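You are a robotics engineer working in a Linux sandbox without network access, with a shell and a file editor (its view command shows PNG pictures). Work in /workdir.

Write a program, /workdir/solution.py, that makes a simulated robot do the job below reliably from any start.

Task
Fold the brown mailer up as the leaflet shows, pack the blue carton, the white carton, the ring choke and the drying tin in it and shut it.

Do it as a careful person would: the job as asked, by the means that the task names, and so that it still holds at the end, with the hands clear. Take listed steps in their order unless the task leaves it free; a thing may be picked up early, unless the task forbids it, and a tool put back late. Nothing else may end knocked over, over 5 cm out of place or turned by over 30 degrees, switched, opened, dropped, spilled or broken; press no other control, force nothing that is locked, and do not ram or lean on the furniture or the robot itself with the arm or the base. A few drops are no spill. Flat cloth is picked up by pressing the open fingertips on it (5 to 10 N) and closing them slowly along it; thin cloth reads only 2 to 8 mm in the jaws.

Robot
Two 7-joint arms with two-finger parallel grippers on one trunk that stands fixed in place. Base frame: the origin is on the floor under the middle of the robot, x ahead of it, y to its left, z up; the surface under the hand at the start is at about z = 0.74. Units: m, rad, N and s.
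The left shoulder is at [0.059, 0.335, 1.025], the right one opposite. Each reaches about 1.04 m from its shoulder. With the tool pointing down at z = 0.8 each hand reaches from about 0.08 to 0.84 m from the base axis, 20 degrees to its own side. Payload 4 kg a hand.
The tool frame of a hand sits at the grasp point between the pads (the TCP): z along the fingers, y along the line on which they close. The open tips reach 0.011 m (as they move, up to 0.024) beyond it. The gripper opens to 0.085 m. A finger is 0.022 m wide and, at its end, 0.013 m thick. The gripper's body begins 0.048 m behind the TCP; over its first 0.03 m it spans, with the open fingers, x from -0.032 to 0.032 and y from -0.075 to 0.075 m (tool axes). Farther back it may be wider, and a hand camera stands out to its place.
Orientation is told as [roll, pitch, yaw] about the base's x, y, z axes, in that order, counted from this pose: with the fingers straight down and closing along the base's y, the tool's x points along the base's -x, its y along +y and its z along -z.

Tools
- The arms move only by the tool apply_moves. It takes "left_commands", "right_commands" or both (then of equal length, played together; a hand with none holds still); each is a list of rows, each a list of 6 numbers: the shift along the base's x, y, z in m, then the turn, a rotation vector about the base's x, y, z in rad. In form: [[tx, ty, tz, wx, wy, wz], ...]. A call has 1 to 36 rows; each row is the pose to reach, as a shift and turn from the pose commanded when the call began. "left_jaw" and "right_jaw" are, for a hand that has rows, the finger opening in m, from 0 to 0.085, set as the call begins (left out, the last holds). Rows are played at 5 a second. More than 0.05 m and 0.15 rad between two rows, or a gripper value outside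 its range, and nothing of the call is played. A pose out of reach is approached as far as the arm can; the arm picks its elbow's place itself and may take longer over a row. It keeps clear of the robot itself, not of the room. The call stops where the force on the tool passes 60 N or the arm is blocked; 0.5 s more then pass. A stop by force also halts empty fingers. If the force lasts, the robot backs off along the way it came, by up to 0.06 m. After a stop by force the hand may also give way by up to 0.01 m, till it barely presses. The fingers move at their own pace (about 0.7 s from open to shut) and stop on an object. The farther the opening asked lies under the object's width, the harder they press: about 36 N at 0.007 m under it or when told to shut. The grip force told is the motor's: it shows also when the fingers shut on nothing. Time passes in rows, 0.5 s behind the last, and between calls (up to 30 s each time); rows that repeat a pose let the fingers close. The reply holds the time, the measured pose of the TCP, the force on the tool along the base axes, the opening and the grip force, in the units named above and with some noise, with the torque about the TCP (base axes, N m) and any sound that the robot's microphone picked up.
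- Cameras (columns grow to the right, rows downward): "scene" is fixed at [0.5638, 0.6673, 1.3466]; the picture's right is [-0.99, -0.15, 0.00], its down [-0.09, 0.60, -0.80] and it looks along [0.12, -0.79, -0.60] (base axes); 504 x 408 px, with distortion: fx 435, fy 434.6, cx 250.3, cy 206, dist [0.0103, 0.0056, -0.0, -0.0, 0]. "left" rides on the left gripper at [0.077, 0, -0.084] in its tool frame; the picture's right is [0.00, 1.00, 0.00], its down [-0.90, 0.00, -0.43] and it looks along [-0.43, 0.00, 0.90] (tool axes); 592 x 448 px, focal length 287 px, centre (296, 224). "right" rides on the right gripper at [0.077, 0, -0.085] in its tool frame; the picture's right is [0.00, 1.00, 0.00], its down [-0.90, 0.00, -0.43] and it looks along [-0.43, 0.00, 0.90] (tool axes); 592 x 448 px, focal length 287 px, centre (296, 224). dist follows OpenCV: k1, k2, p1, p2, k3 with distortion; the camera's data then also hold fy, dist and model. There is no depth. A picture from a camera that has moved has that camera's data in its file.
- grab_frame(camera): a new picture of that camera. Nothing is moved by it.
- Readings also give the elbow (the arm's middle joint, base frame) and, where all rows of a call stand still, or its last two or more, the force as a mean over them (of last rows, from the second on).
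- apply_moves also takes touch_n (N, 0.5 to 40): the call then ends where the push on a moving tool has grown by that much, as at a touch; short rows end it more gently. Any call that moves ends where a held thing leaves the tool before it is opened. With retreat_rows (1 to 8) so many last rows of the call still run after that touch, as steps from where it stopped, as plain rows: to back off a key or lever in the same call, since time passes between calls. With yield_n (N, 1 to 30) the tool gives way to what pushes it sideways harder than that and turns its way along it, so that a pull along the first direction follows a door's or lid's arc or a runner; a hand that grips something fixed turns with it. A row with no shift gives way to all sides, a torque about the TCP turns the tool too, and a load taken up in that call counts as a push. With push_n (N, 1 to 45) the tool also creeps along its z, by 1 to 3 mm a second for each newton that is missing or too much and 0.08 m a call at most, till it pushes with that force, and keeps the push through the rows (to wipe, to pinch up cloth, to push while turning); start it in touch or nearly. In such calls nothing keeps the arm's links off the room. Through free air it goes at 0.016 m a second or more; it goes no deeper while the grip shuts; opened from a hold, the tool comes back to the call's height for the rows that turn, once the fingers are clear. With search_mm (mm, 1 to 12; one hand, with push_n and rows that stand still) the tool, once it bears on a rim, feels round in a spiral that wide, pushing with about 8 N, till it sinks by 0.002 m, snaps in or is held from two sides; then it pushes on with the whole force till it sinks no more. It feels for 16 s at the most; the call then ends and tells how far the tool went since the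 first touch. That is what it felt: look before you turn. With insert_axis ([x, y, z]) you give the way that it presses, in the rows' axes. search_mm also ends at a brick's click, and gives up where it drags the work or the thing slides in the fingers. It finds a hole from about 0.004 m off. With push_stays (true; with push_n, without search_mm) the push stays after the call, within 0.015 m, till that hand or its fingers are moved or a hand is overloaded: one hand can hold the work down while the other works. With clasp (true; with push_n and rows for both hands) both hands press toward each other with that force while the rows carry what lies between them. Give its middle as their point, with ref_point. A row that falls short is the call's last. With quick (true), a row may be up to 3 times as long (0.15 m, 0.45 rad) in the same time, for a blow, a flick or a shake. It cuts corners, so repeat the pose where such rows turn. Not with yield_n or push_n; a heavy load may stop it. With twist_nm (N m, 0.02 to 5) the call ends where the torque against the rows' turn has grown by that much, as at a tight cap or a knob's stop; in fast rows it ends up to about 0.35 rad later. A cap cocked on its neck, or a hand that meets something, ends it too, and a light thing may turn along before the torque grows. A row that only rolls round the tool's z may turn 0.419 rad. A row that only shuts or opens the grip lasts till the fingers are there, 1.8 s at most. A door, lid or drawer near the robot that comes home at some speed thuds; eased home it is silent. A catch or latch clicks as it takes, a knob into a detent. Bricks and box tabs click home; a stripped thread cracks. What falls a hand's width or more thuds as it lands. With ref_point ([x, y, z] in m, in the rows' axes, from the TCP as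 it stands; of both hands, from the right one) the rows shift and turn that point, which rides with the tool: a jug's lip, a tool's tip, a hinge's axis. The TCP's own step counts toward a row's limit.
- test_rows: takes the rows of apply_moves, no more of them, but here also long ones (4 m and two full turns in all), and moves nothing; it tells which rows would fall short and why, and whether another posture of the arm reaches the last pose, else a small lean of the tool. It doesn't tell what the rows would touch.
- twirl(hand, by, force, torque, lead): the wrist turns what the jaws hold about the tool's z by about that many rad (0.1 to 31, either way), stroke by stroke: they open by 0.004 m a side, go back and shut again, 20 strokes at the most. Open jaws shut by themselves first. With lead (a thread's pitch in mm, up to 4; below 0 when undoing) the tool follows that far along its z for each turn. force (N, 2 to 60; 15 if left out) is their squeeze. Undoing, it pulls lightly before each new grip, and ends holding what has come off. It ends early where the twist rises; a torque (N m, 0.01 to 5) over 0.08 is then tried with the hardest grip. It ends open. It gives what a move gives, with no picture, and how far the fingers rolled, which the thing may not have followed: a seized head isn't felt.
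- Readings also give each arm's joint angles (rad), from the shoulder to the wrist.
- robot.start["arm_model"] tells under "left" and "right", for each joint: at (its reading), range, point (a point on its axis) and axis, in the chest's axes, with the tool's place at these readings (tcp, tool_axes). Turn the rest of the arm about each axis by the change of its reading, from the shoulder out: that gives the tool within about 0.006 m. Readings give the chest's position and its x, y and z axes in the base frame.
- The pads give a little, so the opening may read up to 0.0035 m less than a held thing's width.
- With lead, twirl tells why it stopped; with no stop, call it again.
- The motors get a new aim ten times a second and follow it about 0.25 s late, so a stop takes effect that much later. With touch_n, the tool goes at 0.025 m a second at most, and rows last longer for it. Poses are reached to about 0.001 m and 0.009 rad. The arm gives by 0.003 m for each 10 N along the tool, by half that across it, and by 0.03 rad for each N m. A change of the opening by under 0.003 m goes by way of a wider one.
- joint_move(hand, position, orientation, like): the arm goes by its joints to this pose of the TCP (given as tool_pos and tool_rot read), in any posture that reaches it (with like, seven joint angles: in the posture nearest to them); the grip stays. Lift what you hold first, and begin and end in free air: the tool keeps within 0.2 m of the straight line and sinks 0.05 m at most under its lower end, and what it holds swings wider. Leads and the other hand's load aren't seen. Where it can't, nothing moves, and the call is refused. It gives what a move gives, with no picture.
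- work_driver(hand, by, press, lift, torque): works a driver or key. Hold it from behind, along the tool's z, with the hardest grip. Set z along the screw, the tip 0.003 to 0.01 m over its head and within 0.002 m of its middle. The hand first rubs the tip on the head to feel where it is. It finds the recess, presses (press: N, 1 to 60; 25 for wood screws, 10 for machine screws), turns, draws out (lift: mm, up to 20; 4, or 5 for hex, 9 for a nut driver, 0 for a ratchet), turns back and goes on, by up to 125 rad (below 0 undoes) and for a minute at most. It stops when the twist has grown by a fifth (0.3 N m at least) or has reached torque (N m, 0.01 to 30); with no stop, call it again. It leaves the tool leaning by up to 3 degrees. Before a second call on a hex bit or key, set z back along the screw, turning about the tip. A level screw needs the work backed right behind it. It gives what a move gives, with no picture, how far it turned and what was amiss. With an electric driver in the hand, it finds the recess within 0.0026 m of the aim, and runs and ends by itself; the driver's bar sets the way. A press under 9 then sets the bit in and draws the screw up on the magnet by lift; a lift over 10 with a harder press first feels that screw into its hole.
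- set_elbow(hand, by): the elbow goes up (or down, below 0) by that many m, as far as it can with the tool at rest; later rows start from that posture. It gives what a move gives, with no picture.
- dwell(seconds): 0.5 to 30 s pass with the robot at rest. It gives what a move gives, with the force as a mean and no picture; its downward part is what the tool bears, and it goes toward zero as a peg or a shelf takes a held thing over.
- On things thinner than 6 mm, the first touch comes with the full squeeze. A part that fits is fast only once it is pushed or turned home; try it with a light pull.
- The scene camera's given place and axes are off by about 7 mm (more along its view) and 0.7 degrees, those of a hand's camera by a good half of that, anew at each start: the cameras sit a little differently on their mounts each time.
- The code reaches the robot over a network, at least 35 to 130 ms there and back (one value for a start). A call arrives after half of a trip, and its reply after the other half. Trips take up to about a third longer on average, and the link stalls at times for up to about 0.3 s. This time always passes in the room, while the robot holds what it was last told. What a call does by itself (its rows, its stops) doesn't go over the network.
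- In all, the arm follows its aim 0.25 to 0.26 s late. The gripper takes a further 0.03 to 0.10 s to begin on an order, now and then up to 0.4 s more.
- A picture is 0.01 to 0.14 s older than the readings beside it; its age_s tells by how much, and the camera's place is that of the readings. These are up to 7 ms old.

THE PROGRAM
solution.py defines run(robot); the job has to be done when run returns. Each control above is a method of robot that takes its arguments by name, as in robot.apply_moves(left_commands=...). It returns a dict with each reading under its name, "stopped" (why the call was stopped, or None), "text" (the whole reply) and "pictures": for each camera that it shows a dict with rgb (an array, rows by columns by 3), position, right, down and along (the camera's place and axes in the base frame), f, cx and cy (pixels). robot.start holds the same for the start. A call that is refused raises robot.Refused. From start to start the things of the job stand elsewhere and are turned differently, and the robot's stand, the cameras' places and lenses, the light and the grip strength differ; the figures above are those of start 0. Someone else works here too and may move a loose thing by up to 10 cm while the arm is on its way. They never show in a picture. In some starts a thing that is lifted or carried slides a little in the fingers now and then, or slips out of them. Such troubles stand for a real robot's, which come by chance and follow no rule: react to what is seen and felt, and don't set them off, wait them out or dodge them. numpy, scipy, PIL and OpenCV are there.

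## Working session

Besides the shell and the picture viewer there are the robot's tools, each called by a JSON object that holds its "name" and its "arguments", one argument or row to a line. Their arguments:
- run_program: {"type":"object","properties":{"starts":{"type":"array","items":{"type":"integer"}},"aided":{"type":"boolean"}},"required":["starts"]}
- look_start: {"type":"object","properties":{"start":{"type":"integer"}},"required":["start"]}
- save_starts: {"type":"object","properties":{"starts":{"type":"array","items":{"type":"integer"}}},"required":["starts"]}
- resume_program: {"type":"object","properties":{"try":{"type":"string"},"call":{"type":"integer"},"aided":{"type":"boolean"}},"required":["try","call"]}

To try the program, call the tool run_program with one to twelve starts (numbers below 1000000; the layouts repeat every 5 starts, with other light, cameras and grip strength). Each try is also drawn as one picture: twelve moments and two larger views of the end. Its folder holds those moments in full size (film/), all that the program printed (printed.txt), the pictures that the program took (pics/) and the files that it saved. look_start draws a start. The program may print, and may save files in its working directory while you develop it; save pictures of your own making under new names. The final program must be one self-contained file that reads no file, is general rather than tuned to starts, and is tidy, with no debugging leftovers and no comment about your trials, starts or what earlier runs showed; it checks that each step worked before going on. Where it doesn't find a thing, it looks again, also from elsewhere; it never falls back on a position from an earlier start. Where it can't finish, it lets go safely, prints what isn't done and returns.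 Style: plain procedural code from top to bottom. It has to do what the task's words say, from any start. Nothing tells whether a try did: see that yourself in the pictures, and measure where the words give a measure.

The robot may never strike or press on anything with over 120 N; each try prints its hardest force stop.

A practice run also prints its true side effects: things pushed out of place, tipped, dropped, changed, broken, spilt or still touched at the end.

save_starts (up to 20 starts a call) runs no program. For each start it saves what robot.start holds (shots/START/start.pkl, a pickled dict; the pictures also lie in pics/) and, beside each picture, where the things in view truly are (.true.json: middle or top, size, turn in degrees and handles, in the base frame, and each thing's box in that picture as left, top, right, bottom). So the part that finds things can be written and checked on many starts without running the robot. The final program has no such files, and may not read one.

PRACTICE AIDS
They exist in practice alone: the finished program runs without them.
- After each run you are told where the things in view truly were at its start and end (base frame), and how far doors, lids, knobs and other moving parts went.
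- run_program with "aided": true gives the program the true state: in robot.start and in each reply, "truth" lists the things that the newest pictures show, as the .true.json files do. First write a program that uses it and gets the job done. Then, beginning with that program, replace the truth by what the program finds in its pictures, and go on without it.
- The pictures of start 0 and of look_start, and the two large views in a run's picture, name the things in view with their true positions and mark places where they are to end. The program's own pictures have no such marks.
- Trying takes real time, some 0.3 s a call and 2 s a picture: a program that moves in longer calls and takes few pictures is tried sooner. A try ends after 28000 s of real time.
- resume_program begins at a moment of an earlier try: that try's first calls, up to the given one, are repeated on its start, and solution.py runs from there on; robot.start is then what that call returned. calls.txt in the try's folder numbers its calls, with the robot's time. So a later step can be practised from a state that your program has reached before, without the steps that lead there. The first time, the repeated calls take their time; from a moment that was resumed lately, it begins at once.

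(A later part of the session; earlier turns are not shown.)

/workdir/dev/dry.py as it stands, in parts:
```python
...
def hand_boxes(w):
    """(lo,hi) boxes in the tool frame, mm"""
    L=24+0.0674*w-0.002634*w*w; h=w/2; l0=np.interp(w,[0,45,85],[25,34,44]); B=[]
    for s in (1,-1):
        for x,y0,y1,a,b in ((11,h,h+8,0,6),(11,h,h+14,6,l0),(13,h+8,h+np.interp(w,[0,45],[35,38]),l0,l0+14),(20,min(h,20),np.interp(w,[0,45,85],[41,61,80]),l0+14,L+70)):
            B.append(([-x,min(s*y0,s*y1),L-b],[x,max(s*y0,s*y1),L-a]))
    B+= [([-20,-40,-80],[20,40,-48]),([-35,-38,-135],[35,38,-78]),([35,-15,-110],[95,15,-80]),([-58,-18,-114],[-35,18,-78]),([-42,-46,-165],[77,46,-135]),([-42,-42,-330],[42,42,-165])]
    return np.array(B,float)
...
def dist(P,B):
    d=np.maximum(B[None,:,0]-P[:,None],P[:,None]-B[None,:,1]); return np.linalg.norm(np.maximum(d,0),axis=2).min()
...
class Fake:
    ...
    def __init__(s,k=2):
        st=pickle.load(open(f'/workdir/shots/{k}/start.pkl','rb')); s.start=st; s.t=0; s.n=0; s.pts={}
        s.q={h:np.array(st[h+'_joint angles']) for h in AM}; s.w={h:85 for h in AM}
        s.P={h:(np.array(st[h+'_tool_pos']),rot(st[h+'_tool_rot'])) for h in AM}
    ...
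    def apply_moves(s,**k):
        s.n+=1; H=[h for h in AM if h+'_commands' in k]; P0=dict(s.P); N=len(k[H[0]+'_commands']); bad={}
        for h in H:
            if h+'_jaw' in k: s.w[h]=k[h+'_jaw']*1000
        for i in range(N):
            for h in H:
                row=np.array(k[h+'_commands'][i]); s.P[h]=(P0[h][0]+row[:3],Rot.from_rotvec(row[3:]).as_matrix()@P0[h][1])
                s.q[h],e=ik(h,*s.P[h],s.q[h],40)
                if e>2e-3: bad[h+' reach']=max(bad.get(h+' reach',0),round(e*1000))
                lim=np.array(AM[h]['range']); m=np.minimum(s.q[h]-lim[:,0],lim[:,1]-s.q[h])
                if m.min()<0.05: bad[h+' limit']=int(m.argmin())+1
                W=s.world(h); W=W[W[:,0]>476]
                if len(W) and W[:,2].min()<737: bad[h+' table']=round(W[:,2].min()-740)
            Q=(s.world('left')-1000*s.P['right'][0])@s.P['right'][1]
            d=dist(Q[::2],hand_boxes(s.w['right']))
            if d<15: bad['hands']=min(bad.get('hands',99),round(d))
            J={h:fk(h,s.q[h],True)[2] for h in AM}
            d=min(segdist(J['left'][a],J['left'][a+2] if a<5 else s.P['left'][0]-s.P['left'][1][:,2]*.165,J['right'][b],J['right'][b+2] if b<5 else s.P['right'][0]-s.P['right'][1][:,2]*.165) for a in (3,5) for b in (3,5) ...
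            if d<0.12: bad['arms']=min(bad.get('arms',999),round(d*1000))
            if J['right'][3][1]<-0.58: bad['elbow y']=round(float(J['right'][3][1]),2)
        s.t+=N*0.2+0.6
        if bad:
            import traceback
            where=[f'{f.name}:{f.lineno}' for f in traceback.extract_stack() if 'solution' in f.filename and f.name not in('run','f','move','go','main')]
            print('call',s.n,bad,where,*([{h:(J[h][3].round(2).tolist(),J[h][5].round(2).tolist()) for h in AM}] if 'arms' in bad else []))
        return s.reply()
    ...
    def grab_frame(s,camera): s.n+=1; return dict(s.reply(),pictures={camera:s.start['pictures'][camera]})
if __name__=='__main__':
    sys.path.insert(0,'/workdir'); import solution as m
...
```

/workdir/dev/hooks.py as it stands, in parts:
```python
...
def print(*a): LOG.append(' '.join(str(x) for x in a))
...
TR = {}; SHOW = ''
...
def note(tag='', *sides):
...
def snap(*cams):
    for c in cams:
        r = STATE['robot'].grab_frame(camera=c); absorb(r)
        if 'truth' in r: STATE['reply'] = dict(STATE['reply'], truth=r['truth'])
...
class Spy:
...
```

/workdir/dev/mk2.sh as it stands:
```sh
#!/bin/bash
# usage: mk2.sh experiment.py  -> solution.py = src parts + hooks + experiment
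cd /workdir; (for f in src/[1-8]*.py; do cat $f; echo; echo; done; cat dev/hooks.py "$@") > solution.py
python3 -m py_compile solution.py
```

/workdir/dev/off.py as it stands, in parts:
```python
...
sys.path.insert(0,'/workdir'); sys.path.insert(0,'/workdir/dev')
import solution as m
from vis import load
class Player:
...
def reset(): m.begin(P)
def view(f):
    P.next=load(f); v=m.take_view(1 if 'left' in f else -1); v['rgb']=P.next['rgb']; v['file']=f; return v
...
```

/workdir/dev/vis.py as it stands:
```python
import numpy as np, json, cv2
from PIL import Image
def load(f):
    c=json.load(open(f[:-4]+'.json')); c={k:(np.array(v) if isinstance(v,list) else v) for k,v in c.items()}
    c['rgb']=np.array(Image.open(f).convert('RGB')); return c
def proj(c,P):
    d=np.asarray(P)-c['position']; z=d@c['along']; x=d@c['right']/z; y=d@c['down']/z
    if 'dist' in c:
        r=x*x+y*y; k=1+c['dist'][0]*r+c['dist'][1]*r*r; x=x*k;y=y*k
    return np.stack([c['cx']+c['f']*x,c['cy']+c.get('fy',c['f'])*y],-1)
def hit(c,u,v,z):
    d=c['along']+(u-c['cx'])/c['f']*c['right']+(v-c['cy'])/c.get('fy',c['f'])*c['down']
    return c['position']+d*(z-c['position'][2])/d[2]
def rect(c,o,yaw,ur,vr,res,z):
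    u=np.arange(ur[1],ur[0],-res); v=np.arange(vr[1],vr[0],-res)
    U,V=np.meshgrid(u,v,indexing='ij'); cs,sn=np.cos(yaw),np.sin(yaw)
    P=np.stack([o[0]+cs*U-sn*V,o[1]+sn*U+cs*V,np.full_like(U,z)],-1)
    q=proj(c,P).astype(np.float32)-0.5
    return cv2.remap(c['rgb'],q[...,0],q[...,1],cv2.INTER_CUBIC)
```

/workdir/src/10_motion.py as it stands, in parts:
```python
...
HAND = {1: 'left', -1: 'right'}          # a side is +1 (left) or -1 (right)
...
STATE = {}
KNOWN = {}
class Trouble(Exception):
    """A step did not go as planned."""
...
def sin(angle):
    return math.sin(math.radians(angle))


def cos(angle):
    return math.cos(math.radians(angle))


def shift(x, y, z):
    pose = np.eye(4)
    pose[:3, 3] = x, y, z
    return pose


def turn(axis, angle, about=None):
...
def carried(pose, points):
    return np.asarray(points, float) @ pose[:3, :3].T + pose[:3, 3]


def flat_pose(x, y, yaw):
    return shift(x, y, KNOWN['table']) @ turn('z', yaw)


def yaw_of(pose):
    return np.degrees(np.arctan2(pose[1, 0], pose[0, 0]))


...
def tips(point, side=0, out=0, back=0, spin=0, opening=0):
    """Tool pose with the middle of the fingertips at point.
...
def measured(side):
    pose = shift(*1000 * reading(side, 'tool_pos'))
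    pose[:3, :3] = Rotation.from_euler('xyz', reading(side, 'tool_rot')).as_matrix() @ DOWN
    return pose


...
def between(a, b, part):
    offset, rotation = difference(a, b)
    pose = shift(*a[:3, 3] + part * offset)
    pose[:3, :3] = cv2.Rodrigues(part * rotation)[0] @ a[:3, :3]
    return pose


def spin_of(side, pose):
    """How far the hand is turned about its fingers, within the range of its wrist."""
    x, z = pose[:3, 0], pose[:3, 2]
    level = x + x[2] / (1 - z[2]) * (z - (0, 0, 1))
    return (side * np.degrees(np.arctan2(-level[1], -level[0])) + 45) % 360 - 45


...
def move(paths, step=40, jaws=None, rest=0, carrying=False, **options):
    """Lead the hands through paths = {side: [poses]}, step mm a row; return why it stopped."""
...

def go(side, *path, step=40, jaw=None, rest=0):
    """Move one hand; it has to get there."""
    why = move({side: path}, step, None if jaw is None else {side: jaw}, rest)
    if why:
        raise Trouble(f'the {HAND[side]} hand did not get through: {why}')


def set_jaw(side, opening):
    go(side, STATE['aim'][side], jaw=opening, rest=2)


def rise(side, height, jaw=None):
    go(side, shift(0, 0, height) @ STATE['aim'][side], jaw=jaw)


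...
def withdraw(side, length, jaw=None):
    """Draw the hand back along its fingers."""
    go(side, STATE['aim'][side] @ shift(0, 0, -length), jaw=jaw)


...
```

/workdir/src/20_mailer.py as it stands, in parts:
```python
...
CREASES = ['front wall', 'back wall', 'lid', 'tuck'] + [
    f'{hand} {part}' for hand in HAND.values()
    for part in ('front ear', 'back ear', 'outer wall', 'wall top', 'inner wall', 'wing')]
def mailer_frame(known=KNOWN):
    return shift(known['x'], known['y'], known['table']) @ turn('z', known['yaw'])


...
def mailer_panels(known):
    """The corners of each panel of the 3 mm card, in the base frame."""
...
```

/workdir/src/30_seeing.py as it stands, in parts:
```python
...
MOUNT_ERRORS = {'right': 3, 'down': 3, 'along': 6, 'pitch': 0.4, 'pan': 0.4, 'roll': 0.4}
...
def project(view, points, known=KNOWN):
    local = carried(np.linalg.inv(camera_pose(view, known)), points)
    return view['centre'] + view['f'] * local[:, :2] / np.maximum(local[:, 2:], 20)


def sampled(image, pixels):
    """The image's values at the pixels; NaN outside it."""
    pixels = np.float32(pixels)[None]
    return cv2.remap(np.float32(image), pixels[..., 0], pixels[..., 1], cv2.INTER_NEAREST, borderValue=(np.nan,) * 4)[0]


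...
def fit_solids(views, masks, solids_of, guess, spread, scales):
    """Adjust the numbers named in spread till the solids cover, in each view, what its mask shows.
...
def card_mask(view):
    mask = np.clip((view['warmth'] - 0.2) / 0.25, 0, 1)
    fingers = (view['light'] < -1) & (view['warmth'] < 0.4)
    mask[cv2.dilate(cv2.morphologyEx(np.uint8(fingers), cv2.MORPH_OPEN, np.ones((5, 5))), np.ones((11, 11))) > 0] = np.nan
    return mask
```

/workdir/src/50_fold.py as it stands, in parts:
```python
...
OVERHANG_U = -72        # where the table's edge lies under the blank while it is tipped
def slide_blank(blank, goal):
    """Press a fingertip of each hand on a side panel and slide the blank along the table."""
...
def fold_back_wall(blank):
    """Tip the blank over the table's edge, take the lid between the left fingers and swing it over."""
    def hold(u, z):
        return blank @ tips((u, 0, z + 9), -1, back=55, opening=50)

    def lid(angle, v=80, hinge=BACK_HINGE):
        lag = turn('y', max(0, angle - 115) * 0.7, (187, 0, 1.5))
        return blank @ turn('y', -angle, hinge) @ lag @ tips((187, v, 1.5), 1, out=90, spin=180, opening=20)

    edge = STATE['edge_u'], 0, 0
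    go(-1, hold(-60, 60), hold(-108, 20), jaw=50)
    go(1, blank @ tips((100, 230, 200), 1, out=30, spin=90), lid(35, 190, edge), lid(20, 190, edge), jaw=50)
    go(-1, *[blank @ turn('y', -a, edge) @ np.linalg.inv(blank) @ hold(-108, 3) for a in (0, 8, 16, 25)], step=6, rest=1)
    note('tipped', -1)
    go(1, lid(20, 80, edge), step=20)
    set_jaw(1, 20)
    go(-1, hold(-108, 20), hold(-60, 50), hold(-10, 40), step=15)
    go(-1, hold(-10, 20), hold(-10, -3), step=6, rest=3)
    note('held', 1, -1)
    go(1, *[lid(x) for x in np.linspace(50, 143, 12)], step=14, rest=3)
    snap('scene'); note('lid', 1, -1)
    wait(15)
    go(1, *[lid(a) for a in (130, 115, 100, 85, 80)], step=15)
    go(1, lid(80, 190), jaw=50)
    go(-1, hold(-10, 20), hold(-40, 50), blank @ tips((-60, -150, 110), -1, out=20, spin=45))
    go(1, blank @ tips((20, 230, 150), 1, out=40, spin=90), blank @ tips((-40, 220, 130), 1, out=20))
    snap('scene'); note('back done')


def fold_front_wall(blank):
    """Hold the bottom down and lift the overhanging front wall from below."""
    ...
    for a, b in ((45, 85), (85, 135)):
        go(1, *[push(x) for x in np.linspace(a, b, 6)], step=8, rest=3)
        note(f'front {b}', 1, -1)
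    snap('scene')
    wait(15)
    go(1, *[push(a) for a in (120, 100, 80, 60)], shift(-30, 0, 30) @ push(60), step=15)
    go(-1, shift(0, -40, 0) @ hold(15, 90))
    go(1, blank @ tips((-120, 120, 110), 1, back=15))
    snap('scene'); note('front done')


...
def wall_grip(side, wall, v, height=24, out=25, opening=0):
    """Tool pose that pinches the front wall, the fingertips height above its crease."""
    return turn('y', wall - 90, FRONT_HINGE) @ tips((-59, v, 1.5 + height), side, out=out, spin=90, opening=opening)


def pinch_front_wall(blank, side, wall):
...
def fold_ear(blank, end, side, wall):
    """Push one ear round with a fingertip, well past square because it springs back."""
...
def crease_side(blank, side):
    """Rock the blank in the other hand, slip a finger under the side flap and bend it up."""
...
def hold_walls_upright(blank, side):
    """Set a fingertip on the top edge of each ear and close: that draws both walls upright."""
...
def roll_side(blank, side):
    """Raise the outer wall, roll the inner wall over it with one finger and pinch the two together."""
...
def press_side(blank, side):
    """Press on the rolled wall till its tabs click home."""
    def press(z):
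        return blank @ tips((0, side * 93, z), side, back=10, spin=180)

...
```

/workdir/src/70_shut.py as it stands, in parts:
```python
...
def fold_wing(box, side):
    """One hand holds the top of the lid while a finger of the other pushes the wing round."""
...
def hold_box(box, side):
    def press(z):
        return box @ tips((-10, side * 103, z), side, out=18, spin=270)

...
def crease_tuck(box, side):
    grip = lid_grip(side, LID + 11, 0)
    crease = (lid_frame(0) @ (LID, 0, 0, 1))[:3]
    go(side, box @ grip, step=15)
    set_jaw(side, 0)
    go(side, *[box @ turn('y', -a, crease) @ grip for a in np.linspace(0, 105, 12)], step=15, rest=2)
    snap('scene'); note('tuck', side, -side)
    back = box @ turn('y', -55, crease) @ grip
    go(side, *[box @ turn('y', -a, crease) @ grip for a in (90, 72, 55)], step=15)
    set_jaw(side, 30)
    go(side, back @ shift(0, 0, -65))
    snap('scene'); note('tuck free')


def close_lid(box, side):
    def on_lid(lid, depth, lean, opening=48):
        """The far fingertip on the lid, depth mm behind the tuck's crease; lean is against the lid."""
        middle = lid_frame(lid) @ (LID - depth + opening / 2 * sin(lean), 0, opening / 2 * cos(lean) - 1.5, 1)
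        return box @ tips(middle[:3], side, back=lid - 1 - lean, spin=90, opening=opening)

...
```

View /workdir/pics/a.png

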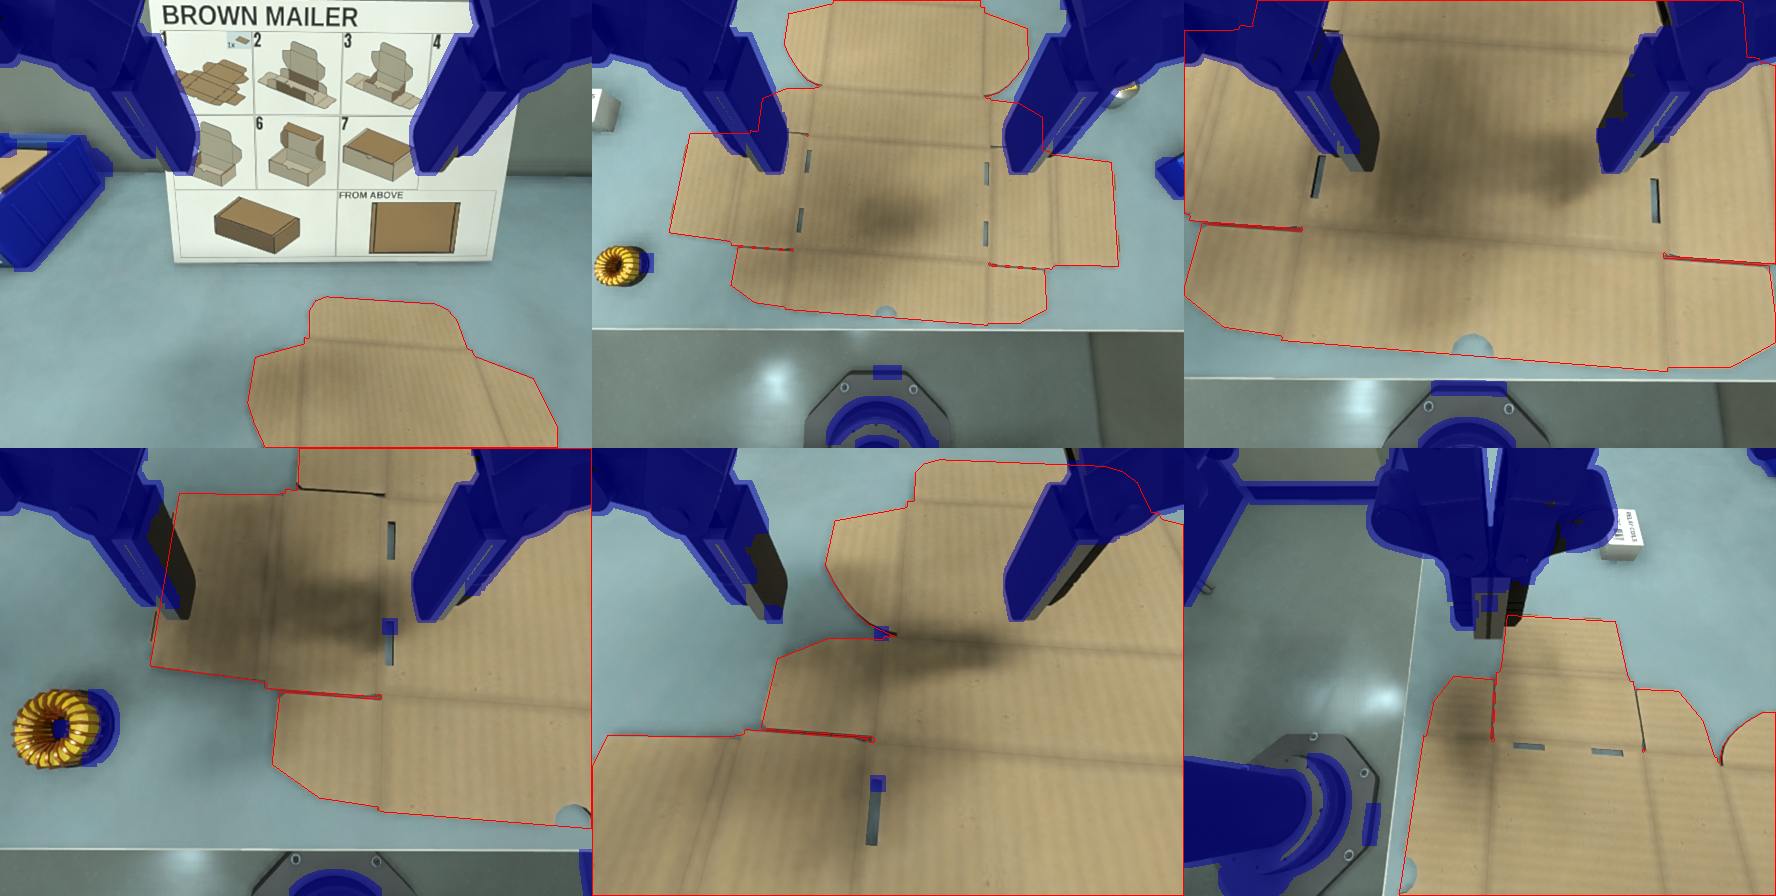

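```bash
cd /workdir
python3 - <<'EOF'
s=open('/workdir/src/30_seeing.py').read()
s=s.replace("""    fingers = (view['light'] < -1) & (view['warmth'] < 0.4)
""","""    fingers = view['light'] < -1
    fingers[:250] &= view['warmth'][:250] < 0.4
""")
s+='''

def watch_pose(side):
    """From here a hand's camera sees the whole mailer, and the hand is clear of it."""
    return mailer_frame() @ tips((10, side * 240, 175), side, out=40, spin=90)


def survey_pose(side):
    return flat_pose(545, side * 270, 0) @ tips((0, 0, 310), side, back=18)


def views_from(poses, jaw=None):
    move_both({side: [pose] for side, pose in poses.items()}, jaws=None if jaw is None else dict.fromkeys(poses, jaw), rest=2)
    return [take_view(side) for side in poses]


def fit_mailer(views, spread, scales=(16, 16, 8, 8, 4, 4, 2, 2)):
    """Measure the mailer; return how many mm its outline is off on average."""
    masks = [card_mask(view) for view in views]
    KNOWN.update(fit_solids(views, masks, mailer_panels, KNOWN, {'x': 40, 'y': 40, 'yaw': 20, **spread}, scales))


def look_at_mailer(expected=None):
    expected = expected or {}
    KNOWN.update(expected)
    views = views_from({side: watch_pose(side) for side in HAND})
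    fit_mailer(views, {name: 8 for name in CREASES if KNOWN[name]})
    return mailer_frame()
'''
open('/workdir/src/30_seeing.py','w').write(s)
s=open('/workdir/src/10_motion.py').read()
s=s.replace('''def go(side, *path, step=40, jaw=None, rest=0):
    """Move one hand; it has to get there."""
    why = move({side: path}, step, None if jaw is None else {side: jaw}, rest)
    if why:
        raise Trouble(f'the {HAND[side]} hand did not get through: {why}')
''','''def move_both(paths, **options):
    """Like move, but the hands have to get there."""
    why = move(paths, **options)
    if why:
        raise Trouble(f'a hand did not get through: {why}')


def go(side, *path, jaw=None, **options):
    move_both({side: path}, jaws=None if jaw is None else {side: jaw}, **options)
''')
open('/workdir/src/10_motion.py','w').write(s)
f=open('/workdir/src/50_fold.py').read()
f=f.replace("edge = STATE['edge_u'], 0, 0","edge = KNOWN['edge'] - KNOWN['x'], 0, 0")
f=f.replace("""    go(1, blank @ tips((20, 230, 150), 1, out=40, spin=90), blank @ tips((-40, 220, 130), 1, out=20))
    snap('scene'); note('back done')
""","")
f=f.replace("""    snap('scene'); note('front done')
""","")
f+='''

def release_front_wall(side):
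    set_jaw(side, 30)
    withdraw(side, 80)
'''
import re
f=re.sub(r"snap\('scene'\); ","",f); f=re.sub(r" *snap\('scene'\)\n","",f)
open('/workdir/src/50_fold.py','w').write(f)
f=open('/workdir/src/70_shut.py').read()
f=f.replace("side, out=18, spin=270)","side, out=26, spin=270)").replace("opening / 2 * sin(lean), 0, opening","opening / 2 * sin(lean), 10 * side, opening")
f=re.sub(r"snap\('scene'\); ","",f)
open('/workdir/src/70_shut.py','w').write(f)
EOF
cat > src/60_pack.py <<'EOF'
# ----------------------------------------------------------------- packing

# Length, width and height; then where it is set down in the box (u, v) and the hand's lean there.
ITEMS = {'blue carton': ((56, 36, 22), (4, -25, 12)), 'white carton': ((56, 36, 22), (4, 25, 12)),
         'ring choke': ((40, 40, 20), (-18, 0, 8)), 'drying tin': ((34, 34, 20), (28, 0, 22))}
PLACES = {}             # name: x, y, yaw as last seen


def item_corners(name, place):
    length, width, height = ITEMS[name][0]
    if length == width:
        outline = [(width / 2 * cos(a), width / 2 * sin(a)) for a in range(0, 360, 20)]
    else:
        outline = [(a * length / 2, b * width / 2) for a in (1, 0, -1) for b in (1, 0, -1)]
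    return carried(flat_pose(*place), [(x, y, z) for x, y in outline for z in (0, height)])


def clearance(pose, opening, skipped):
    """About how near the hand in this pose comes to the mailer and to the items but one."""
    points = [item_corners(name, place) for name, place in PLACES.items() if name != skipped]
    points += [(part * panel[:, None] + (1 - part) * panel).reshape(-1, 3) for panel in mailer_panels(KNOWN) for part in (0.2, 0.5)]
    points = np.vstack(points)
    points = points[points[:, 2] > KNOWN['table'] + 2]
    balls = np.array([(0, 0, -80, 45), (78, 0, -95, 25), (30, 0, -150, 55), (0, 0, -230, 50)] + [
        (0, sign * (opening / 2 + y), z, radius) for sign in (1, -1) for y, z, radius in ((6, 10, 12), (20, -35, 25))])
    return (np.linalg.norm(carried(pose, balls[:, :3])[:, None] - points, axis=2) - balls[:, 3:]).min()


def in_reach(side, pose):
    wrist = (pose @ (0, 0, -311, 1))[:3] - STATE['shoulder'][side]
    return max(np.linalg.norm(wrist), np.linalg.norm(wrist + (0, 0, 90))) < 715 and -15 < spin_of(side, pose) < 314


def choose_grip(name, place, leans, lengthwise=False):
    """The handiest way to take an item: side, frame under the hand, lean and width; or None."""
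    length, width, _ = ITEMS[name][0]
    turns = [(a, width) for a in range(0, 360, 15 if length == width else 180)] + [(90, length), (270, length)] * lengthwise
    options = []
    for side in HAND:
        for angle, span in turns:
            for lean in leans:
                frame = flat_pose(*place) @ turn('z', angle)
                pose = frame @ tips((0, 0, 8), side, back=lean, opening=span)
                if side * place[1] > -80 and in_reach(side, pose):
                    room = min(clearance(pose, span + 20, name), 15)
                    if room > 2:
                        options.append((abs(spin_of(side, pose) - 20) / 10 + lean - 3 * room - side * place[1] / 10, side, frame, lean, span))
    return min(options, key=lambda option: option[0])[1:] if options else None


def pick(name, leans, lengthwise=False):
    """Take an item; return the side, the tool's pose in the frame under the item, and the width."""
    side, frame, lean, width = choose_grip(name, PLACES[name], leans, lengthwise)
    grip = tips((0, 0, 8), side, back=lean, opening=width)
    go(side, *around_lid(side, frame, 130, grip), shift(0, 0, 90) @ frame @ grip, jaw=85, rest=2)
    look_at_item(side, name)
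    go(side, shift(0, 0, 35) @ frame @ grip, jaw=width + 20)
    go(side, frame @ grip, step=12, rest=1)
    set_jaw(side, width - 8)
    note('picked ' + name, side)
    return side, grip, width


def around_lid(side, frame, height, grip):
    """Poses beside the box and level with the frame, by which a hand keeps off the upright lid."""
    u, v = (np.linalg.inv(mailer_frame()) @ frame)[:2, 3]
    spot = mailer_frame() @ (u, side * max(side * v, 270), height, 1)
    return [shift(*spot[:3]) @ turn('z', yaw_of(frame)) @ grip]


def look_at_item(side, name):
    take_view(side)


def set_down(side, goal, width, *way):
    go(side, shift(0, 0, 40) @ STATE['aim'][side], *way, shift(0, 0, 8) @ goal, step=25, carrying=True)
    go(side, goal, step=4, rest=2)
    note('down', side)
    set_jaw(side, width + 6)
    rise(side, 90)


def pack_item(name):
    u, v, lean = ITEMS[name][1]
    box = mailer_frame()
    side, grip, width = pick(name, [lean])
    beside = box @ shift(0, side * 265, 75) @ grip
    goal = box @ shift(u, v, 3) @ grip
    set_down(side, goal, width, *around_lid(side, STATE['aim'][side] @ np.linalg.inv(grip), 45, grip), beside, shift(0, 0, 72) @ goal)
    del PLACES[name]
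    if v:
        push_aside(box, side, np.sign(v))
    go(side, box @ tips((5, 0, 110), side, back=12), jaw=85, rest=2)
    take_view(side)
    go(side, shift(0, 0, 50) @ beside)


def push_aside(box, side, toward):
    def finger(v, z):
        return box @ tips((7, toward * v, z), side, back=12)

    go(side, finger(-14, 60), jaw=0, rest=2)
    go(side, finger(-14, 9), step=15)
    go(side, finger(26, 9), step=6, rest=1)
    note('pushed', side)
    go(side, finger(20, 12), finger(10, 85))


def in_the_way(name, place, frames):
    """Whether an item lies where the card or the hands pass while the mailer is in one of these frames."""
    for frame in frames:
        u, v, _ = carried(np.linalg.inv(frame), item_corners(name, place)).T
        if any(((low < u) & (u < high) & (abs(v) < half)).any() for low, high, half in WORK_ZONES):
            return True
    return False


WORK_ZONES = (-130, 75, 285), (75, 130, 175), (130, 240, 155), (240, 300, 100)


def put_aside(name, frames):
    """Move an item to the nearest free spot from which it can be packed."""
    x, y, _ = PLACES[name]
    side, grip, width = pick(name, (0, 15, 30), lengthwise=True)
    yaw = 0 if width == ITEMS[name][0][1] else 90
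    spots = sorted(((a, side * b) for a in range(530, 740, 20) for b in range(220, 440, 20)), key=lambda spot: math.dist(spot, (x, y)))
    for spot in spots:
        goal = flat_pose(*spot, 0) @ grip
        apart = all(math.dist(spot, place[:2]) > 95 for other, place in PLACES.items() if other != name)
        near = [(spot[0] + a, spot[1] + b, yaw) for a in (-12, 12) for b in (-12, 12)]
        if apart and not any(in_the_way(name, place, frames) for place in near) and in_reach(side, shift(25, 0, 0) @ flat_pose(*spot, 0) @ tips((0, 0, 8), side)):
            break
    set_down(side, goal, width, shift(0, 0, 40) @ goal)
    PLACES[name] = (*spot, yaw)


def clear_space(frames):
    for name in list(PLACES):
        if in_the_way(name, PLACES[name], frames) or not choose_grip(name, PLACES[name], [ITEMS[name][1][2]]):
            put_aside(name, frames)
EOF
cat > src/80_job.py <<'EOF'
# ----------------------------------------------------------------- the job

def begin(robot):
    STATE.update(robot=robot, reply=robot.start, mat={})
    STATE['aim'] = {side: measured(side) for side in HAND}
    STATE['shoulder'] = {side: np.array([59, side * 335, 1025]) for side in HAND}
    KNOWN.update(dict.fromkeys(CREASES + [(side, name) for side in HAND for name in MOUNT_ERRORS], 0.0))
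    KNOWN.update(x=600.0, y=0.0, yaw=0.0, table=740.0)


def survey():
    views = views_from({side: survey_pose(side) for side in HAND}, jaw=85)
    fit_mailer(views, {}, (32, 32, 32, 16, 16, 8, 8, 4))
    views += views_from({side: watch_pose(side) for side in HAND})
    views += views_from({side: mailer_frame() @ tips((90, side * 130, 125), side, back=10, spin=180) for side in HAND})
    fit_mailer(views, {'table': 20, **{(side, name): size for side in HAND for name, size in MOUNT_ERRORS.items()}}, (8, 8, 4, 4, 2, 2))
    move_both({side: [watch_pose(side)] for side in HAND})


def work_frame():
    return flat_pose(KNOWN['edge'] - OVERHANG_U, 0, 0)


def align_blank():
    for _ in range(5):
        blank = look_at_mailer()
        if np.abs(blank - work_frame())[:2, 3].max() < 4 and abs(yaw_of(blank)) < 1.5:
            return
        slide_blank(blank, work_frame())
        KNOWN.update(x=work_frame()[0, 3], y=0, yaw=0)


def do_job():
    survey()
    clear_space([between(mailer_frame(), work_frame(), part) for part in (0, 0.5, 1)])
    align_blank()
    fold_back_wall(mailer_frame())
    fold_front_wall(look_at_mailer({'back wall': 76}))
    box = look_at_mailer({'front wall': 74})
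    for side in (1, -1):
        hand = HAND[side]
        pinch_front_wall(box, -side, KNOWN['front wall'])
        fold_ear(box, -1, side, KNOWN['front wall'])
        fold_ear(box, 1, side, KNOWN['back wall'])
        release_front_wall(-side)
        box = look_at_mailer({f'{hand} front ear': 84, f'{hand} back ear': 84})
    for side in (-1, 1):
        hand = HAND[side]
        pinch_front_wall(box, -side, KNOWN['front wall'])
        go(-side, box @ shift(0, 0, -4) @ wall_grip(-side, 88, -side * 20), step=5, rest=3)
        crease_side(box, side)
        if side == -1:
            release_front_wall(-side)
            box = look_at_mailer({f'{hand} outer wall': 45, f'{hand} wall top': 5, f'{hand} inner wall': 3})
            hold_walls_upright(box, -side)
        roll_side(box, side)
        press_side(box, side)
        if side == -1:
            rise(-side, 60)
        else:
            release_front_wall(-side)
        box = look_at_mailer({'front wall': 90, 'back wall': 89, f'{hand} outer wall': 89.5, f'{hand} wall top': 94, f'{hand} inner wall': 85,
                              f'{hand} front ear': 89.5, f'{hand} back ear': 89.5})
    for name in ITEMS:
        pack_item(name)
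    box = look_at_mailer({'lid': 1})
    fold_wing(box, -1)
    withdraw(1, 80)
    go(1, box @ tips((-10, 150, 260), 1, out=12, spin=90))
    box = look_at_mailer({'right wing': 86})
    fold_wing(box, 1)
    withdraw(-1, 80)
    go(-1, box @ tips((-10, -150, 260), -1, out=12, spin=90))
    box = look_at_mailer({'left wing': 86})
    hold_box(box, 1)
    crease_tuck(box, -1)
    close_lid(box, -1)
    rise(1, 60)
    look_at_mailer({'lid': 90, 'tuck': 89})
EOF
python3 - <<'EOF'
f=open('/workdir/src/70_shut.py').read()
f=f.replace("""    go(side, box @ grip, step=15)
    set_jaw(side, 0)
    go(side, *[box @ turn('y', -a, crease)""","""    go(side, box @ tips((-10, side * 150, 270), side, out=12, spin=90), box @ grip @ shift(0, 0, -65), jaw=50)
    go(side, box @ grip, step=15)
    set_jaw(side, 0)
    go(side, *[box @ turn('y', -a, crease)""")
open('/workdir/src/70_shut.py','w').write(f)
h=open('/workdir/dev/hooks.py').read()
h+='''
import json as _json
NAMES = {'front wall': 'FW', 'back wall': 'BW', 'lid': 'L', 'tuck': 'TF'}
for _h in ('left', 'right'):
    for _p, _s in (('front ear', 'FE'), ('back ear', 'BE'), ('outer wall', 'OW'), ('wall top', 'WT'), ('inner wall', 'IW'), ('wing', 'LW')): NAMES[f'{_h} {_p}'] = _h[0].upper() + _s
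SEEN = {}; RECORD = []; USE_TRUTH = True; FRESH = {}
_take_view = take_view
def take_view(side):
    v = _take_view(side); SEEN.update(TR); FRESH.update(TR)
    RECORD.append(dict(call=STATE['robot'].n, side=side, truth=dict(TR), known={str(k): float(x) for k, x in KNOWN.items()}, places={k: list(map(float, p)) for k, p in PLACES.items()}))
    _json.dump(RECORD, open('record.json', 'w'))
    return v
def true_known():
    K = {n: FRESH[s]['now'] for n, s in NAMES.items() if s in FRESH}
    if 'brown mailer' in FRESH:
        t = FRESH['brown mailer']; K.update(x=t['centre'][0] * 1000, y=t['centre'][1] * 1000, yaw=t['yaw'] + 90)
    return K
def true_places():
    for n in ITEMS:
        if n in FRESH:
            t = FRESH[n]; p = (t['centre'][0] * 1000, t['centre'][1] * 1000, t['yaw'])
            if n in PLACES and math.dist(p[:2], PLACES[n][:2]) > 6: print('MOVED', n, PLACES[n], p)
            if n in PLACES or 'edge' not in KNOWN: PLACES[n] = p
'''
open('/workdir/dev/hooks.py','w').write(h)
EOF
cat > dev/x7.py <<'EOF'
_look = look_at_mailer
def look_at_mailer(expected=None):
    FRESH.clear(); _look(expected)
    if 'DRY' in globals(): return mailer_frame()
    snap('scene'); FRESH.update(TR); K = true_known()
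    print(f"LOOK [{STATE['robot'].n}] {STATE['reply']['time']:.0f}s", ' '.join(f"{NAMES.get(k, k)}={v:.0f}({KNOWN[k] - v:+.1f})" for k, v in K.items() if KNOWN[k] or abs(v) > 3))
    KNOWN.update({k: v for k, v in K.items() if KNOWN[k] or k in 'x y yaw'}); true_places(); STATE['B'] = mailer_frame()
    return mailer_frame()
_survey = survey
def survey():
    _survey()
    if 'DRY' in globals(): return
    snap('scene'); FRESH.update(TR); K = true_known(); true_places()
    print('SURVEY', {k: round(KNOWN[k] - K[k], 1) for k in ('x', 'y', 'yaw')}, {k: round(float(v), 1) for k, v in KNOWN.items() if v and k not in K}, PLACES)
    KNOWN.update({k: K[k] for k in ('x', 'y', 'yaw')}, table=740.0)
    KNOWN['edge'] = min(EDGES.items(), key=lambda e: math.dist(e[0], (K['x'], K['y'], K['yaw'])))[1]
EDGES = {(610, -42, -4): 480, (608, -44, 9): 480, (602, 3, -6): 480, (608, 32, 8): 480, (623, -51, 15): 480}
def main(robot):
    do_job()
EOF
cat > dev/edge.py <<'EOF'
from off import *
out={}
for s in sorted(map(int,os.listdir('shots'))):
    reset(); V=[view(f'shots/{s}/pics/000_{h}.png') for h in ('left','right')]
    m.fit_mailer(V,{},(32,32,32,16,16,8,8,4)); t=[t for c in ('scene','left','right') for t in json.load(open(f'shots/{s}/pics/000_{c}.true.json'))['things'] if t['name']=='brown mailer'][0]
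    ex=m.KNOWN['x']-t['centre'][0]*1000; e=[]
    for v in V:
        xs=np.arange(440,530,.5); L=np.array([m.sampled(v['light'],m.project(v,np.c_[xs,xs*0+v['side']*y,xs*0+740])) for y in range(240,400,8)])
        p=np.nanmedian(L,0); r=p[4:-4]-np.maximum(p[:-8],p[8:]); e.append(xs[4+np.nanargmax(r)]-ex if np.isfinite(r).any() else np.nan)
    out.setdefault(s%5,[]).append(e+[ex,m.KNOWN['y']-t['centre'][1]*1000,m.KNOWN['yaw']-t['yaw']-90])
for k,e in out.items(): print(k,np.nanmedian(e,0).round(1),np.nanstd(e,0).round(1),np.abs(e)[:,2:].max(0).round(1))
EOF
dev/mk2.sh dev/x7.py; python3 -W ignore dev/edge.py
```

```text
Traceback (most recent call last):
  File "/workdir/dev/edge.py", line 4, in <module>
    reset(); V=[view(f'shots/{s}/pics/000_{h}.png') for h in ('left','right')]
                ~~~~^^^^^^^^^^^^^^^^^^^^^^^^^^^^^^^
  File "/workdir/dev/off.py", line 12, in view
    P.next=load(f); v=m.take_view(1 if 'left' in f else -1); v['rgb']=P.next['rgb']; v['file']=f; return v
                      ~~~~~~~~~~~^^^^^^^^^^^^^^^^^^^^^^^^^^
  File "/workdir/solution.py", line 937, in take_view
    RECORD.append(dict(call=STATE['robot'].n, side=side, truth=dict(TR), known={str(k): float(x) for k, x in KNOWN.items()}, places={k: list(map(float, p)) for k, p in PLACES.items()}))
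                            ^^^^^^^^^^^^^^^^
AttributeError: 'Player' object has no attribute 'n'
```

```bash
cd /workdir; python3 - <<'EOF'
s=open('dev/off.py').read()
s=s.replace("import solution as m\n","""import types
m=types.ModuleType('m'); exec(compile('\\n\\n'.join(open(f).read() for f in sorted(glob.glob('/workdir/src/[1-8]*.py'))),'src','exec'),m.__dict__)
""")
open('dev/off.py','w').write(s)
EOF
python3 -W ignore dev/edge.py
```

```text
0 [ 4.796e+02  4.802e+02 -7.000e-01 -3.000e-01 -3.000e-01] [1.8 2.  2.  2.8 0.2] [3.  5.  0.4]
1 [ 4.822e+02  4.811e+02 -3.000e-01  6.000e-01  7.000e-01] [3.9 2.4 2.2 2.8 0.2] [4.9 5.2 1.1]
2 [ 4.808e+02  4.817e+02 -6.000e-01  7.000e-01 -3.000e-01] [2.1 3.7 3.6 3.  0.2] [6.1 6.3 0.7]
3 [479.8 480.7   1.7   0.8   0. ] [2.3 1.7 1.5 1.8 0.1] [3.4 3.5 0.3]
4 [ 4.816e+02  4.806e+02 -4.000e-01  2.000e-01  4.000e-01] [2.5 3.2 2.1 2.4 0.3] [3.  5.2 1. ]
```

```bash
cd /workdir; python3 - <<'EOF'
d=open('dev/dry.py').read()
d=d[:d.index("if __name__=='__main__':")]
d=d.replace("""                if len(W) and W[:,2].min()<737""","""                if s.hook: s.hook(h,W,bad)
                if len(W) and W[:,2].min()<737""").replace("s.pts={}","s.pts={}; s.hook=None")
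d=d.replace("if J['right'][3][1]<-0.58","if J['right'][3][1]<-0.56")
d+='''LAY=[((610,-42,-4),(639,-344,-59),(701,284,-94),(540,217,0),(724,-274,0)),((608,-44,9),(581,-362,-110),(770,188,-76),(559,285,0),(793,-295,0)),((602,3,-6),(609,-319,-85),(649,289,-58),(727,217,0),(731,-298,0)),((608,32,8),(524,-219,-78),(835,248,-58),(612,370,0),(772,-231,0)),((623,-51,15),(657,-328,-86),(665,294,-85),(595,332,0),(754,-322,0))]
if __name__=='__main__':
    sys.path.insert(0,'/workdir'); import solution as m, traceback
    k=int(sys.argv[1]) if len(sys.argv)>1 else 2; f=Fake(k); L=LAY[k%5]
    m.note=lambda tag,*a:print('  ',tag,round(m.spin_of(a[0],m.STATE['aim'][a[0]])),m.STATE['aim'][a[0]][:3,3].round()) if tag.startswith(('picked','down')) else None
    m.DRY=True; m.bear_down=lambda *a,**k:None; m.fit_mailer=lambda *a,**k:None; m.take_view=lambda s:None
    m.begin(m.Spy(f)); m.KNOWN.update(zip(('x','y','yaw'),L[0]),edge=480); m.PLACES.update(zip(m.ITEMS,L[1:]))
    LOW={}
    def hook(h,W,bad):
        st=[x.name for x in traceback.extract_stack()]
        if not {'pack_item','put_aside'}&set(st) and len(W) and m.KNOWN['x']<560:
            P=W[W[:,2]<740+34]
            for u,v in P[:,:2]-(552,0): key=(int(u//30*30),h[0]); LOW[key]=max(LOW.get(key,0),abs(v))
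        if m.KNOWN['back wall'] and not {'fold_wing','crease_tuck','close_lid','hold_box'}&set(st) and not m.KNOWN['tuck']:
            pan=m.mailer_panels(m.KNOWN); Q=np.vstack([(p*a[:,None]+(1-p)*a).reshape(-1,3) for a in (pan[3],pan[4],pan[8],pan[14]) for p in (.125,.25,.375,.5)])
            dd=dist((Q-1000*f.P[h][0])@f.P[h][1],hand_boxes(f.w[h]))
            if dd<8: bad[h+' lid']=min(bad.get(h+' lid',99),round(dd))
    f.hook=hook
    m.main(f); print('calls',f.n,'time',round(f.t)); print({k:round(v) for k,v in sorted(LOW.items())})
'''
open('dev/dry.py','w').write(d)
EOF
dev/mk2.sh dev/x7.py; time python3 -W ignore dev/dry.py 3
```

```text
   picked blue carton -12 [ 524. -219.  768.]
   down 0 [ 530. -340.  768.]
   picked white carton 32 [827. 243. 765.]
   down 0 [720. 280. 765.]
call 33 {'right table': -3} ['do_job:831', 'fold_back_wall:425', 'move_both:180']
call 42 {'right table': -7} ['do_job:832', 'fold_front_wall:446', 'move_both:180']
call 45 {'hands': 4} ['do_job:832', 'fold_front_wall:450', 'move_both:180']
call 46 {'hands': 12} ['do_job:832', 'fold_front_wall:452', 'move_both:180']
call 47 {'right table': -7} ['do_job:832', 'fold_front_wall:453', 'move_both:180']
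call 49 {'hands': 7} ['do_job:832', 'fold_front_wall:456', 'move_both:180']
call 51 {'hands': 15} ['do_job:832', 'fold_front_wall:459', 'move_both:180']
call 145 {'left lid': 6} ['do_job:850', 'roll_side:536', 'move_both:180']
call 146 {'left lid': 6} ['do_job:850', 'roll_side:539', 'move_both:180']
call 147 {'left lid': 6} ['do_job:850', 'roll_side:539', 'move_both:180']
call 148 {'left lid': 7} ['do_job:850', 'roll_side:539', 'move_both:180']
call 149 {'left lid': 7} ['do_job:850', 'roll_side:539', 'move_both:180']
call 150 {'left lid': 7} ['do_job:850', 'roll_side:542', 'move_both:180']
call 151 {'left lid': 6} ['do_job:850', 'roll_side:542', 'move_both:180']
call 152 {'left lid': 6} ['do_job:850', 'roll_side:544', 'set_jaw:190', 'move_both:180']
call 153 {'left lid': 7} ['do_job:850', 'roll_side:545', 'rise:194', 'move_both:180']
call 154 {'left lid': 0} ['do_job:851', 'press_side:554', 'move_both:180']
call 155 {'left lid': 0} ['do_job:851', 'press_side:555', 'move_both:180']
call 156 {'left lid': 0} ['do_job:851', 'press_side:557', 'move_both:180']
call 157 {'left lid': 0} ['do_job:851', 'press_side:557', 'move_both:180']
call 158 {'left lid': 0} ['do_job:851', 'press_side:557', 'move_both:180']
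call 159 {'left lid': 0} ['do_job:851', 'press_side:557', 'move_both:180']
call 160 {'left lid': 0} ['do_job:851', 'press_side:559', 'rise:194', 'move_both:180']
   picked blue carton 90 [ 530. -335.  771.]
   down 0 [551. -25. 774.]
   picked white carton 90 [730. 275. 771.]
   down 0 [551.  25. 774.]
   picked ring choke 15 [609. 369. 770.]
   down 0 [531.   0. 773.]
   picked drying tin 15 [ 764. -229.  770.]
   down 0 [571.   0. 773.]
call 258 {'hands': 11} ['do_job:871', 'close_lid:786', 'move_both:180']
call 259 {'hands': 11} ['do_job:871', 'close_lid:788', 'move_both:180']
call 262 {'hands': 11} ['do_job:872', 'rise:194', 'move_both:180']
calls 263 time 584
{(-90, 'l'): 434, (-90, 'r'): 236, (-60, 'l'): 434, (-60, 'r'): 318, (-30, 'l'): 321, (-30, 'r'): 321, (0, 'l'): 316, (0, 'r'): 316, (30, 'l'): 295, (30, 'r'): 295, (60, 'l'): 242, (60, 'r'): 242, (90, 'l'): 239, (90, 'r'): 239, (120, 'l'): 379, (150, 'l'): 284, (180, 'l'): 284}
real	0m20.068s
user	0m17.476s
sys	0m2.795s
```

```bash
cd /workdir; sed -i "s/P=W\[W\[:,2\]<740+34\]/P=W[W[:,2]<740+28]; fn=[x for x in st if x in ('slide_blank','fold_back_wall','fold_front_wall','fold_ear','crease_side','roll_side')]; P=P[np.abs(P[:,1])>150]/; s/key=(int(u\/\/30\*30),h\[0\])/key=(*fn,h[0],int(u\/\/30*30))/" dev/dry.py; sed -i 's/box @ tips((0, side \* 93, z), side, back=10, spin=180)/XX/; s/blank @ tips((0, side \* 93, z), side, back=10, spin=180)/blank @ tips((0, side * 93, z), side, back=20, spin=180)/' src/50_fold.py;  dev/mk2.sh dev/x7.py; for k in 0 1 2 4; do python3 -W ignore dev/dry.py $k | grep -v "table\|'hands'\|roll_side:" | tr '\n' ';' | cut -c1-1500 | sed 's/  */ /g' | if [ $k = 0 ]; then cat; else sed 's/{(.*//'; fi; echo; done
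```

```text
 picked blue carton 59 [ 639. -344. 771.];call 10 {'right limit': 7} ['do_job:829', 'clear_space:706', 'put_aside:699', 'set_down:642', 'move_both:180'];call 11 {'right limit': 7} ['do_job:829', 'clear_space:706', 'put_aside:699', 'set_down:643', 'move_both:180']; down 0 [ 630. -380. 771.];call 12 {'right limit': 7} ['do_job:829', 'clear_space:706', 'put_aside:699', 'set_down:645', 'set_jaw:190', 'move_both:180'];call 13 {'right limit': 7} ['do_job:829', 'clear_space:706', 'put_aside:699', 'set_down:646', 'rise:194', 'move_both:180']; picked ring choke 15 [540. 217. 770.]; down 0 [530. 320. 770.];call 28 {'right limit': 7} ['do_job:831', 'fold_back_wall:418', 'move_both:180'];call 33 {'right limit': 7} ['do_job:831', 'fold_back_wall:424', 'move_both:180'];call 39 {'right limit': 7} ['do_job:831', 'fold_back_wall:432', 'move_both:180'];call 57 {'right limit': 7} ['do_job:836', 'pinch_front_wall:474', 'move_both:180'];call 58 {'right limit': 7} ['do_job:836', 'pinch_front_wall:475', 'set_jaw:190', 'move_both:180'];call 59 {'right limit': 7} ['do_job:836', 'pinch_front_wall:477', 'move_both:180'];call 72 {'right limit': 7} ['do_job:839', 'release_front_wall:563', 'set_jaw:190', 'move_both:180'];call 155 {'left lid': 7} ['do_job:851', 'press_side:554', 'move_both:180'];call 156 {'left lid': 7} ['do_job:851', 'press_side:555', 'move_both:180'];call 157 {'left lid': 7} ['do_job:851', 'press_side:557', 'move_both:180'];call 158 {'left lid': 7} ['do_job:851', 'press_side:55

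 picked blue carton 20 [ 581. -362. 768.]; down 0 [ 610. -380. 768.]; picked ring choke 15 [559. 285. 770.]; down 0 [550. 320. 770.];call 35 {'left limit': 7} ['do_job:831', 'fold_back_wall:427', 'move_both:180'];call 155 {'left lid': 7} ['do_job:851', 'press_side:554', 'move_both:180'];call 156 {'left lid': 7} ['do_job:851', 'press_side:555', 'move_both:180'];call 157 {'left lid': 7} ['do_job:851', 'press_side:557', 'move_both:180'];call 158 {'left lid': 7} ['do_job:851', 'press_side:557', 'move_both:180'];call 159 {'left lid': 7} ['do_job:851', 'press_side:557', 'move_both:180'];call 160 {'left lid': 7} ['do_job:851', 'press_side:557', 'move_both:180'];call 161 {'left lid': 8} ['do_job:851', 'press_side:559', 'rise:194', 'move_both:180'];call 164 {'left limit': 6, 'left reach': 126} ['do_job:856', 'look_at_mailer:953', 'look_at_mailer:388', 'views_from:375', 'move_both:180']; picked blue carton 90 [ 610. -375. 771.]; down 0 [551. -25. 774.];call 179 {'left reach': 106, 'left limit': 6} ['do_job:859', 'pack_item:652', 'pick:621', 'move_both:180']; picked white carton 284 [769. 193. 771.];call 183 {'left limit': 7, 'left reach': 123} ['do_job:859', 'pack_item:655', 'set_down:642', 'move_both:180'];call 184 {'left limit': 7} ['do_job:859', 'pack_item:655', 'set_down:642', 'move_both:180']; down 0 [551. 25. 774.];call 193 {'left limit': 7} ['do_job:859', 'pack_item:661', 'move_both:180'];call 194 {'left limit': 7} ['do_job:859', 'pack_item:652', 'pick:621', 

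 picked white carton 32 [649. 289. 768.]; down 0 [650. 340. 768.];call 20 {'right limit': 7} ['do_job:831', 'fold_back_wall:418', 'move_both:180'];call 25 {'right limit': 7} ['do_job:831', 'fold_back_wall:424', 'move_both:180'];call 27 {'left limit': 7} ['do_job:831', 'fold_back_wall:427', 'move_both:180'];call 31 {'right limit': 7} ['do_job:831', 'fold_back_wall:432', 'move_both:180'];call 49 {'right limit': 7} ['do_job:836', 'pinch_front_wall:474', 'move_both:180'];call 50 {'right limit': 7} ['do_job:836', 'pinch_front_wall:475', 'set_jaw:190', 'move_both:180'];call 51 {'right limit': 7} ['do_job:836', 'pinch_front_wall:477', 'move_both:180'];call 64 {'right limit': 7} ['do_job:839', 'release_front_wall:563', 'set_jaw:190', 'move_both:180'];call 147 {'left lid': 7} ['do_job:851', 'press_side:554', 'move_both:180'];call 148 {'left lid': 7} ['do_job:851', 'press_side:555', 'move_both:180'];call 149 {'left lid': 7} ['do_job:851', 'press_side:557', 'move_both:180'];call 150 {'left lid': 7} ['do_job:851', 'press_side:557', 'move_both:180'];call 151 {'left lid': 7} ['do_job:851', 'press_side:557', 'move_both:180'];call 152 {'left lid': 7} ['do_job:851', 'press_side:557', 'move_both:180'];call 153 {'left lid': 8} ['do_job:851', 'press_side:559', 'rise:194', 'move_both:180'];call 156 {'left limit': 6, 'left reach': 126} ['do_job:856', 'look_at_mailer:953', 'look_at_mailer:388', 'views_from:375', 'move_both:180']; picked blue carton 85 [ 609. -314. 771.]; down 0 [551. -25. 

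call 1 {'right limit': 7} ['do_job:828', 'survey:961', 'survey:806', 'views_from:375', 'move_both:180'];call 2 {'right limit': 6, 'right reach': 181} ['do_job:828', 'survey:961', 'survey:808', 'views_from:375', 'move_both:180'];call 3 {'right reach': 498, 'right limit': 5} ['do_job:828', 'survey:961', 'survey:809', 'views_from:375', 'move_both:180'];call 4 {'right limit': 5} ['do_job:828', 'survey:961', 'survey:811', 'move_both:180'];call 5 {'right limit': 5} ['do_job:829', 'clear_space:706', 'put_aside:690', 'pick:621', 'move_both:180']; picked blue carton 86 [ 657. -328. 771.]; down 0 [ 650. -380. 771.]; picked drying tin 15 [ 754. -322. 771.];call 19 {'right limit': 5} ['do_job:829', 'clear_space:706', 'put_aside:699', 'set_down:643', 'move_both:180']; down 0 [ 550. -400. 771.];call 20 {'right limit': 5} ['do_job:829', 'clear_space:706', 'put_aside:699', 'set_down:645', 'set_jaw:190', 'move_both:180'];call 21 {'right limit': 5} ['do_job:829', 'clear_space:706', 'put_aside:699', 'set_down:646', 'rise:194', 'move_both:180'];call 22 {'right limit': 5} ['do_job:830', 'align_blank:820', 'look_at_mailer:953', 'look_at_mailer:388', 'views_from:375', 'move_both:180'];call 23 {'right limit': 5} ['do_job:830', 'align_blank:823', 'slide_blank:402'];call 28 {'right limit': 5, 'elbow y': -0.57} ['do_job:830', 'align_blank:820', 'look_at_mailer:953', 'look_at_mailer:388', 'views_from:375', 'move_both:180'];call 30 {'right limit': 5, 'elbow y': -0.57} ['do_job:831', 'fold_bac
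```

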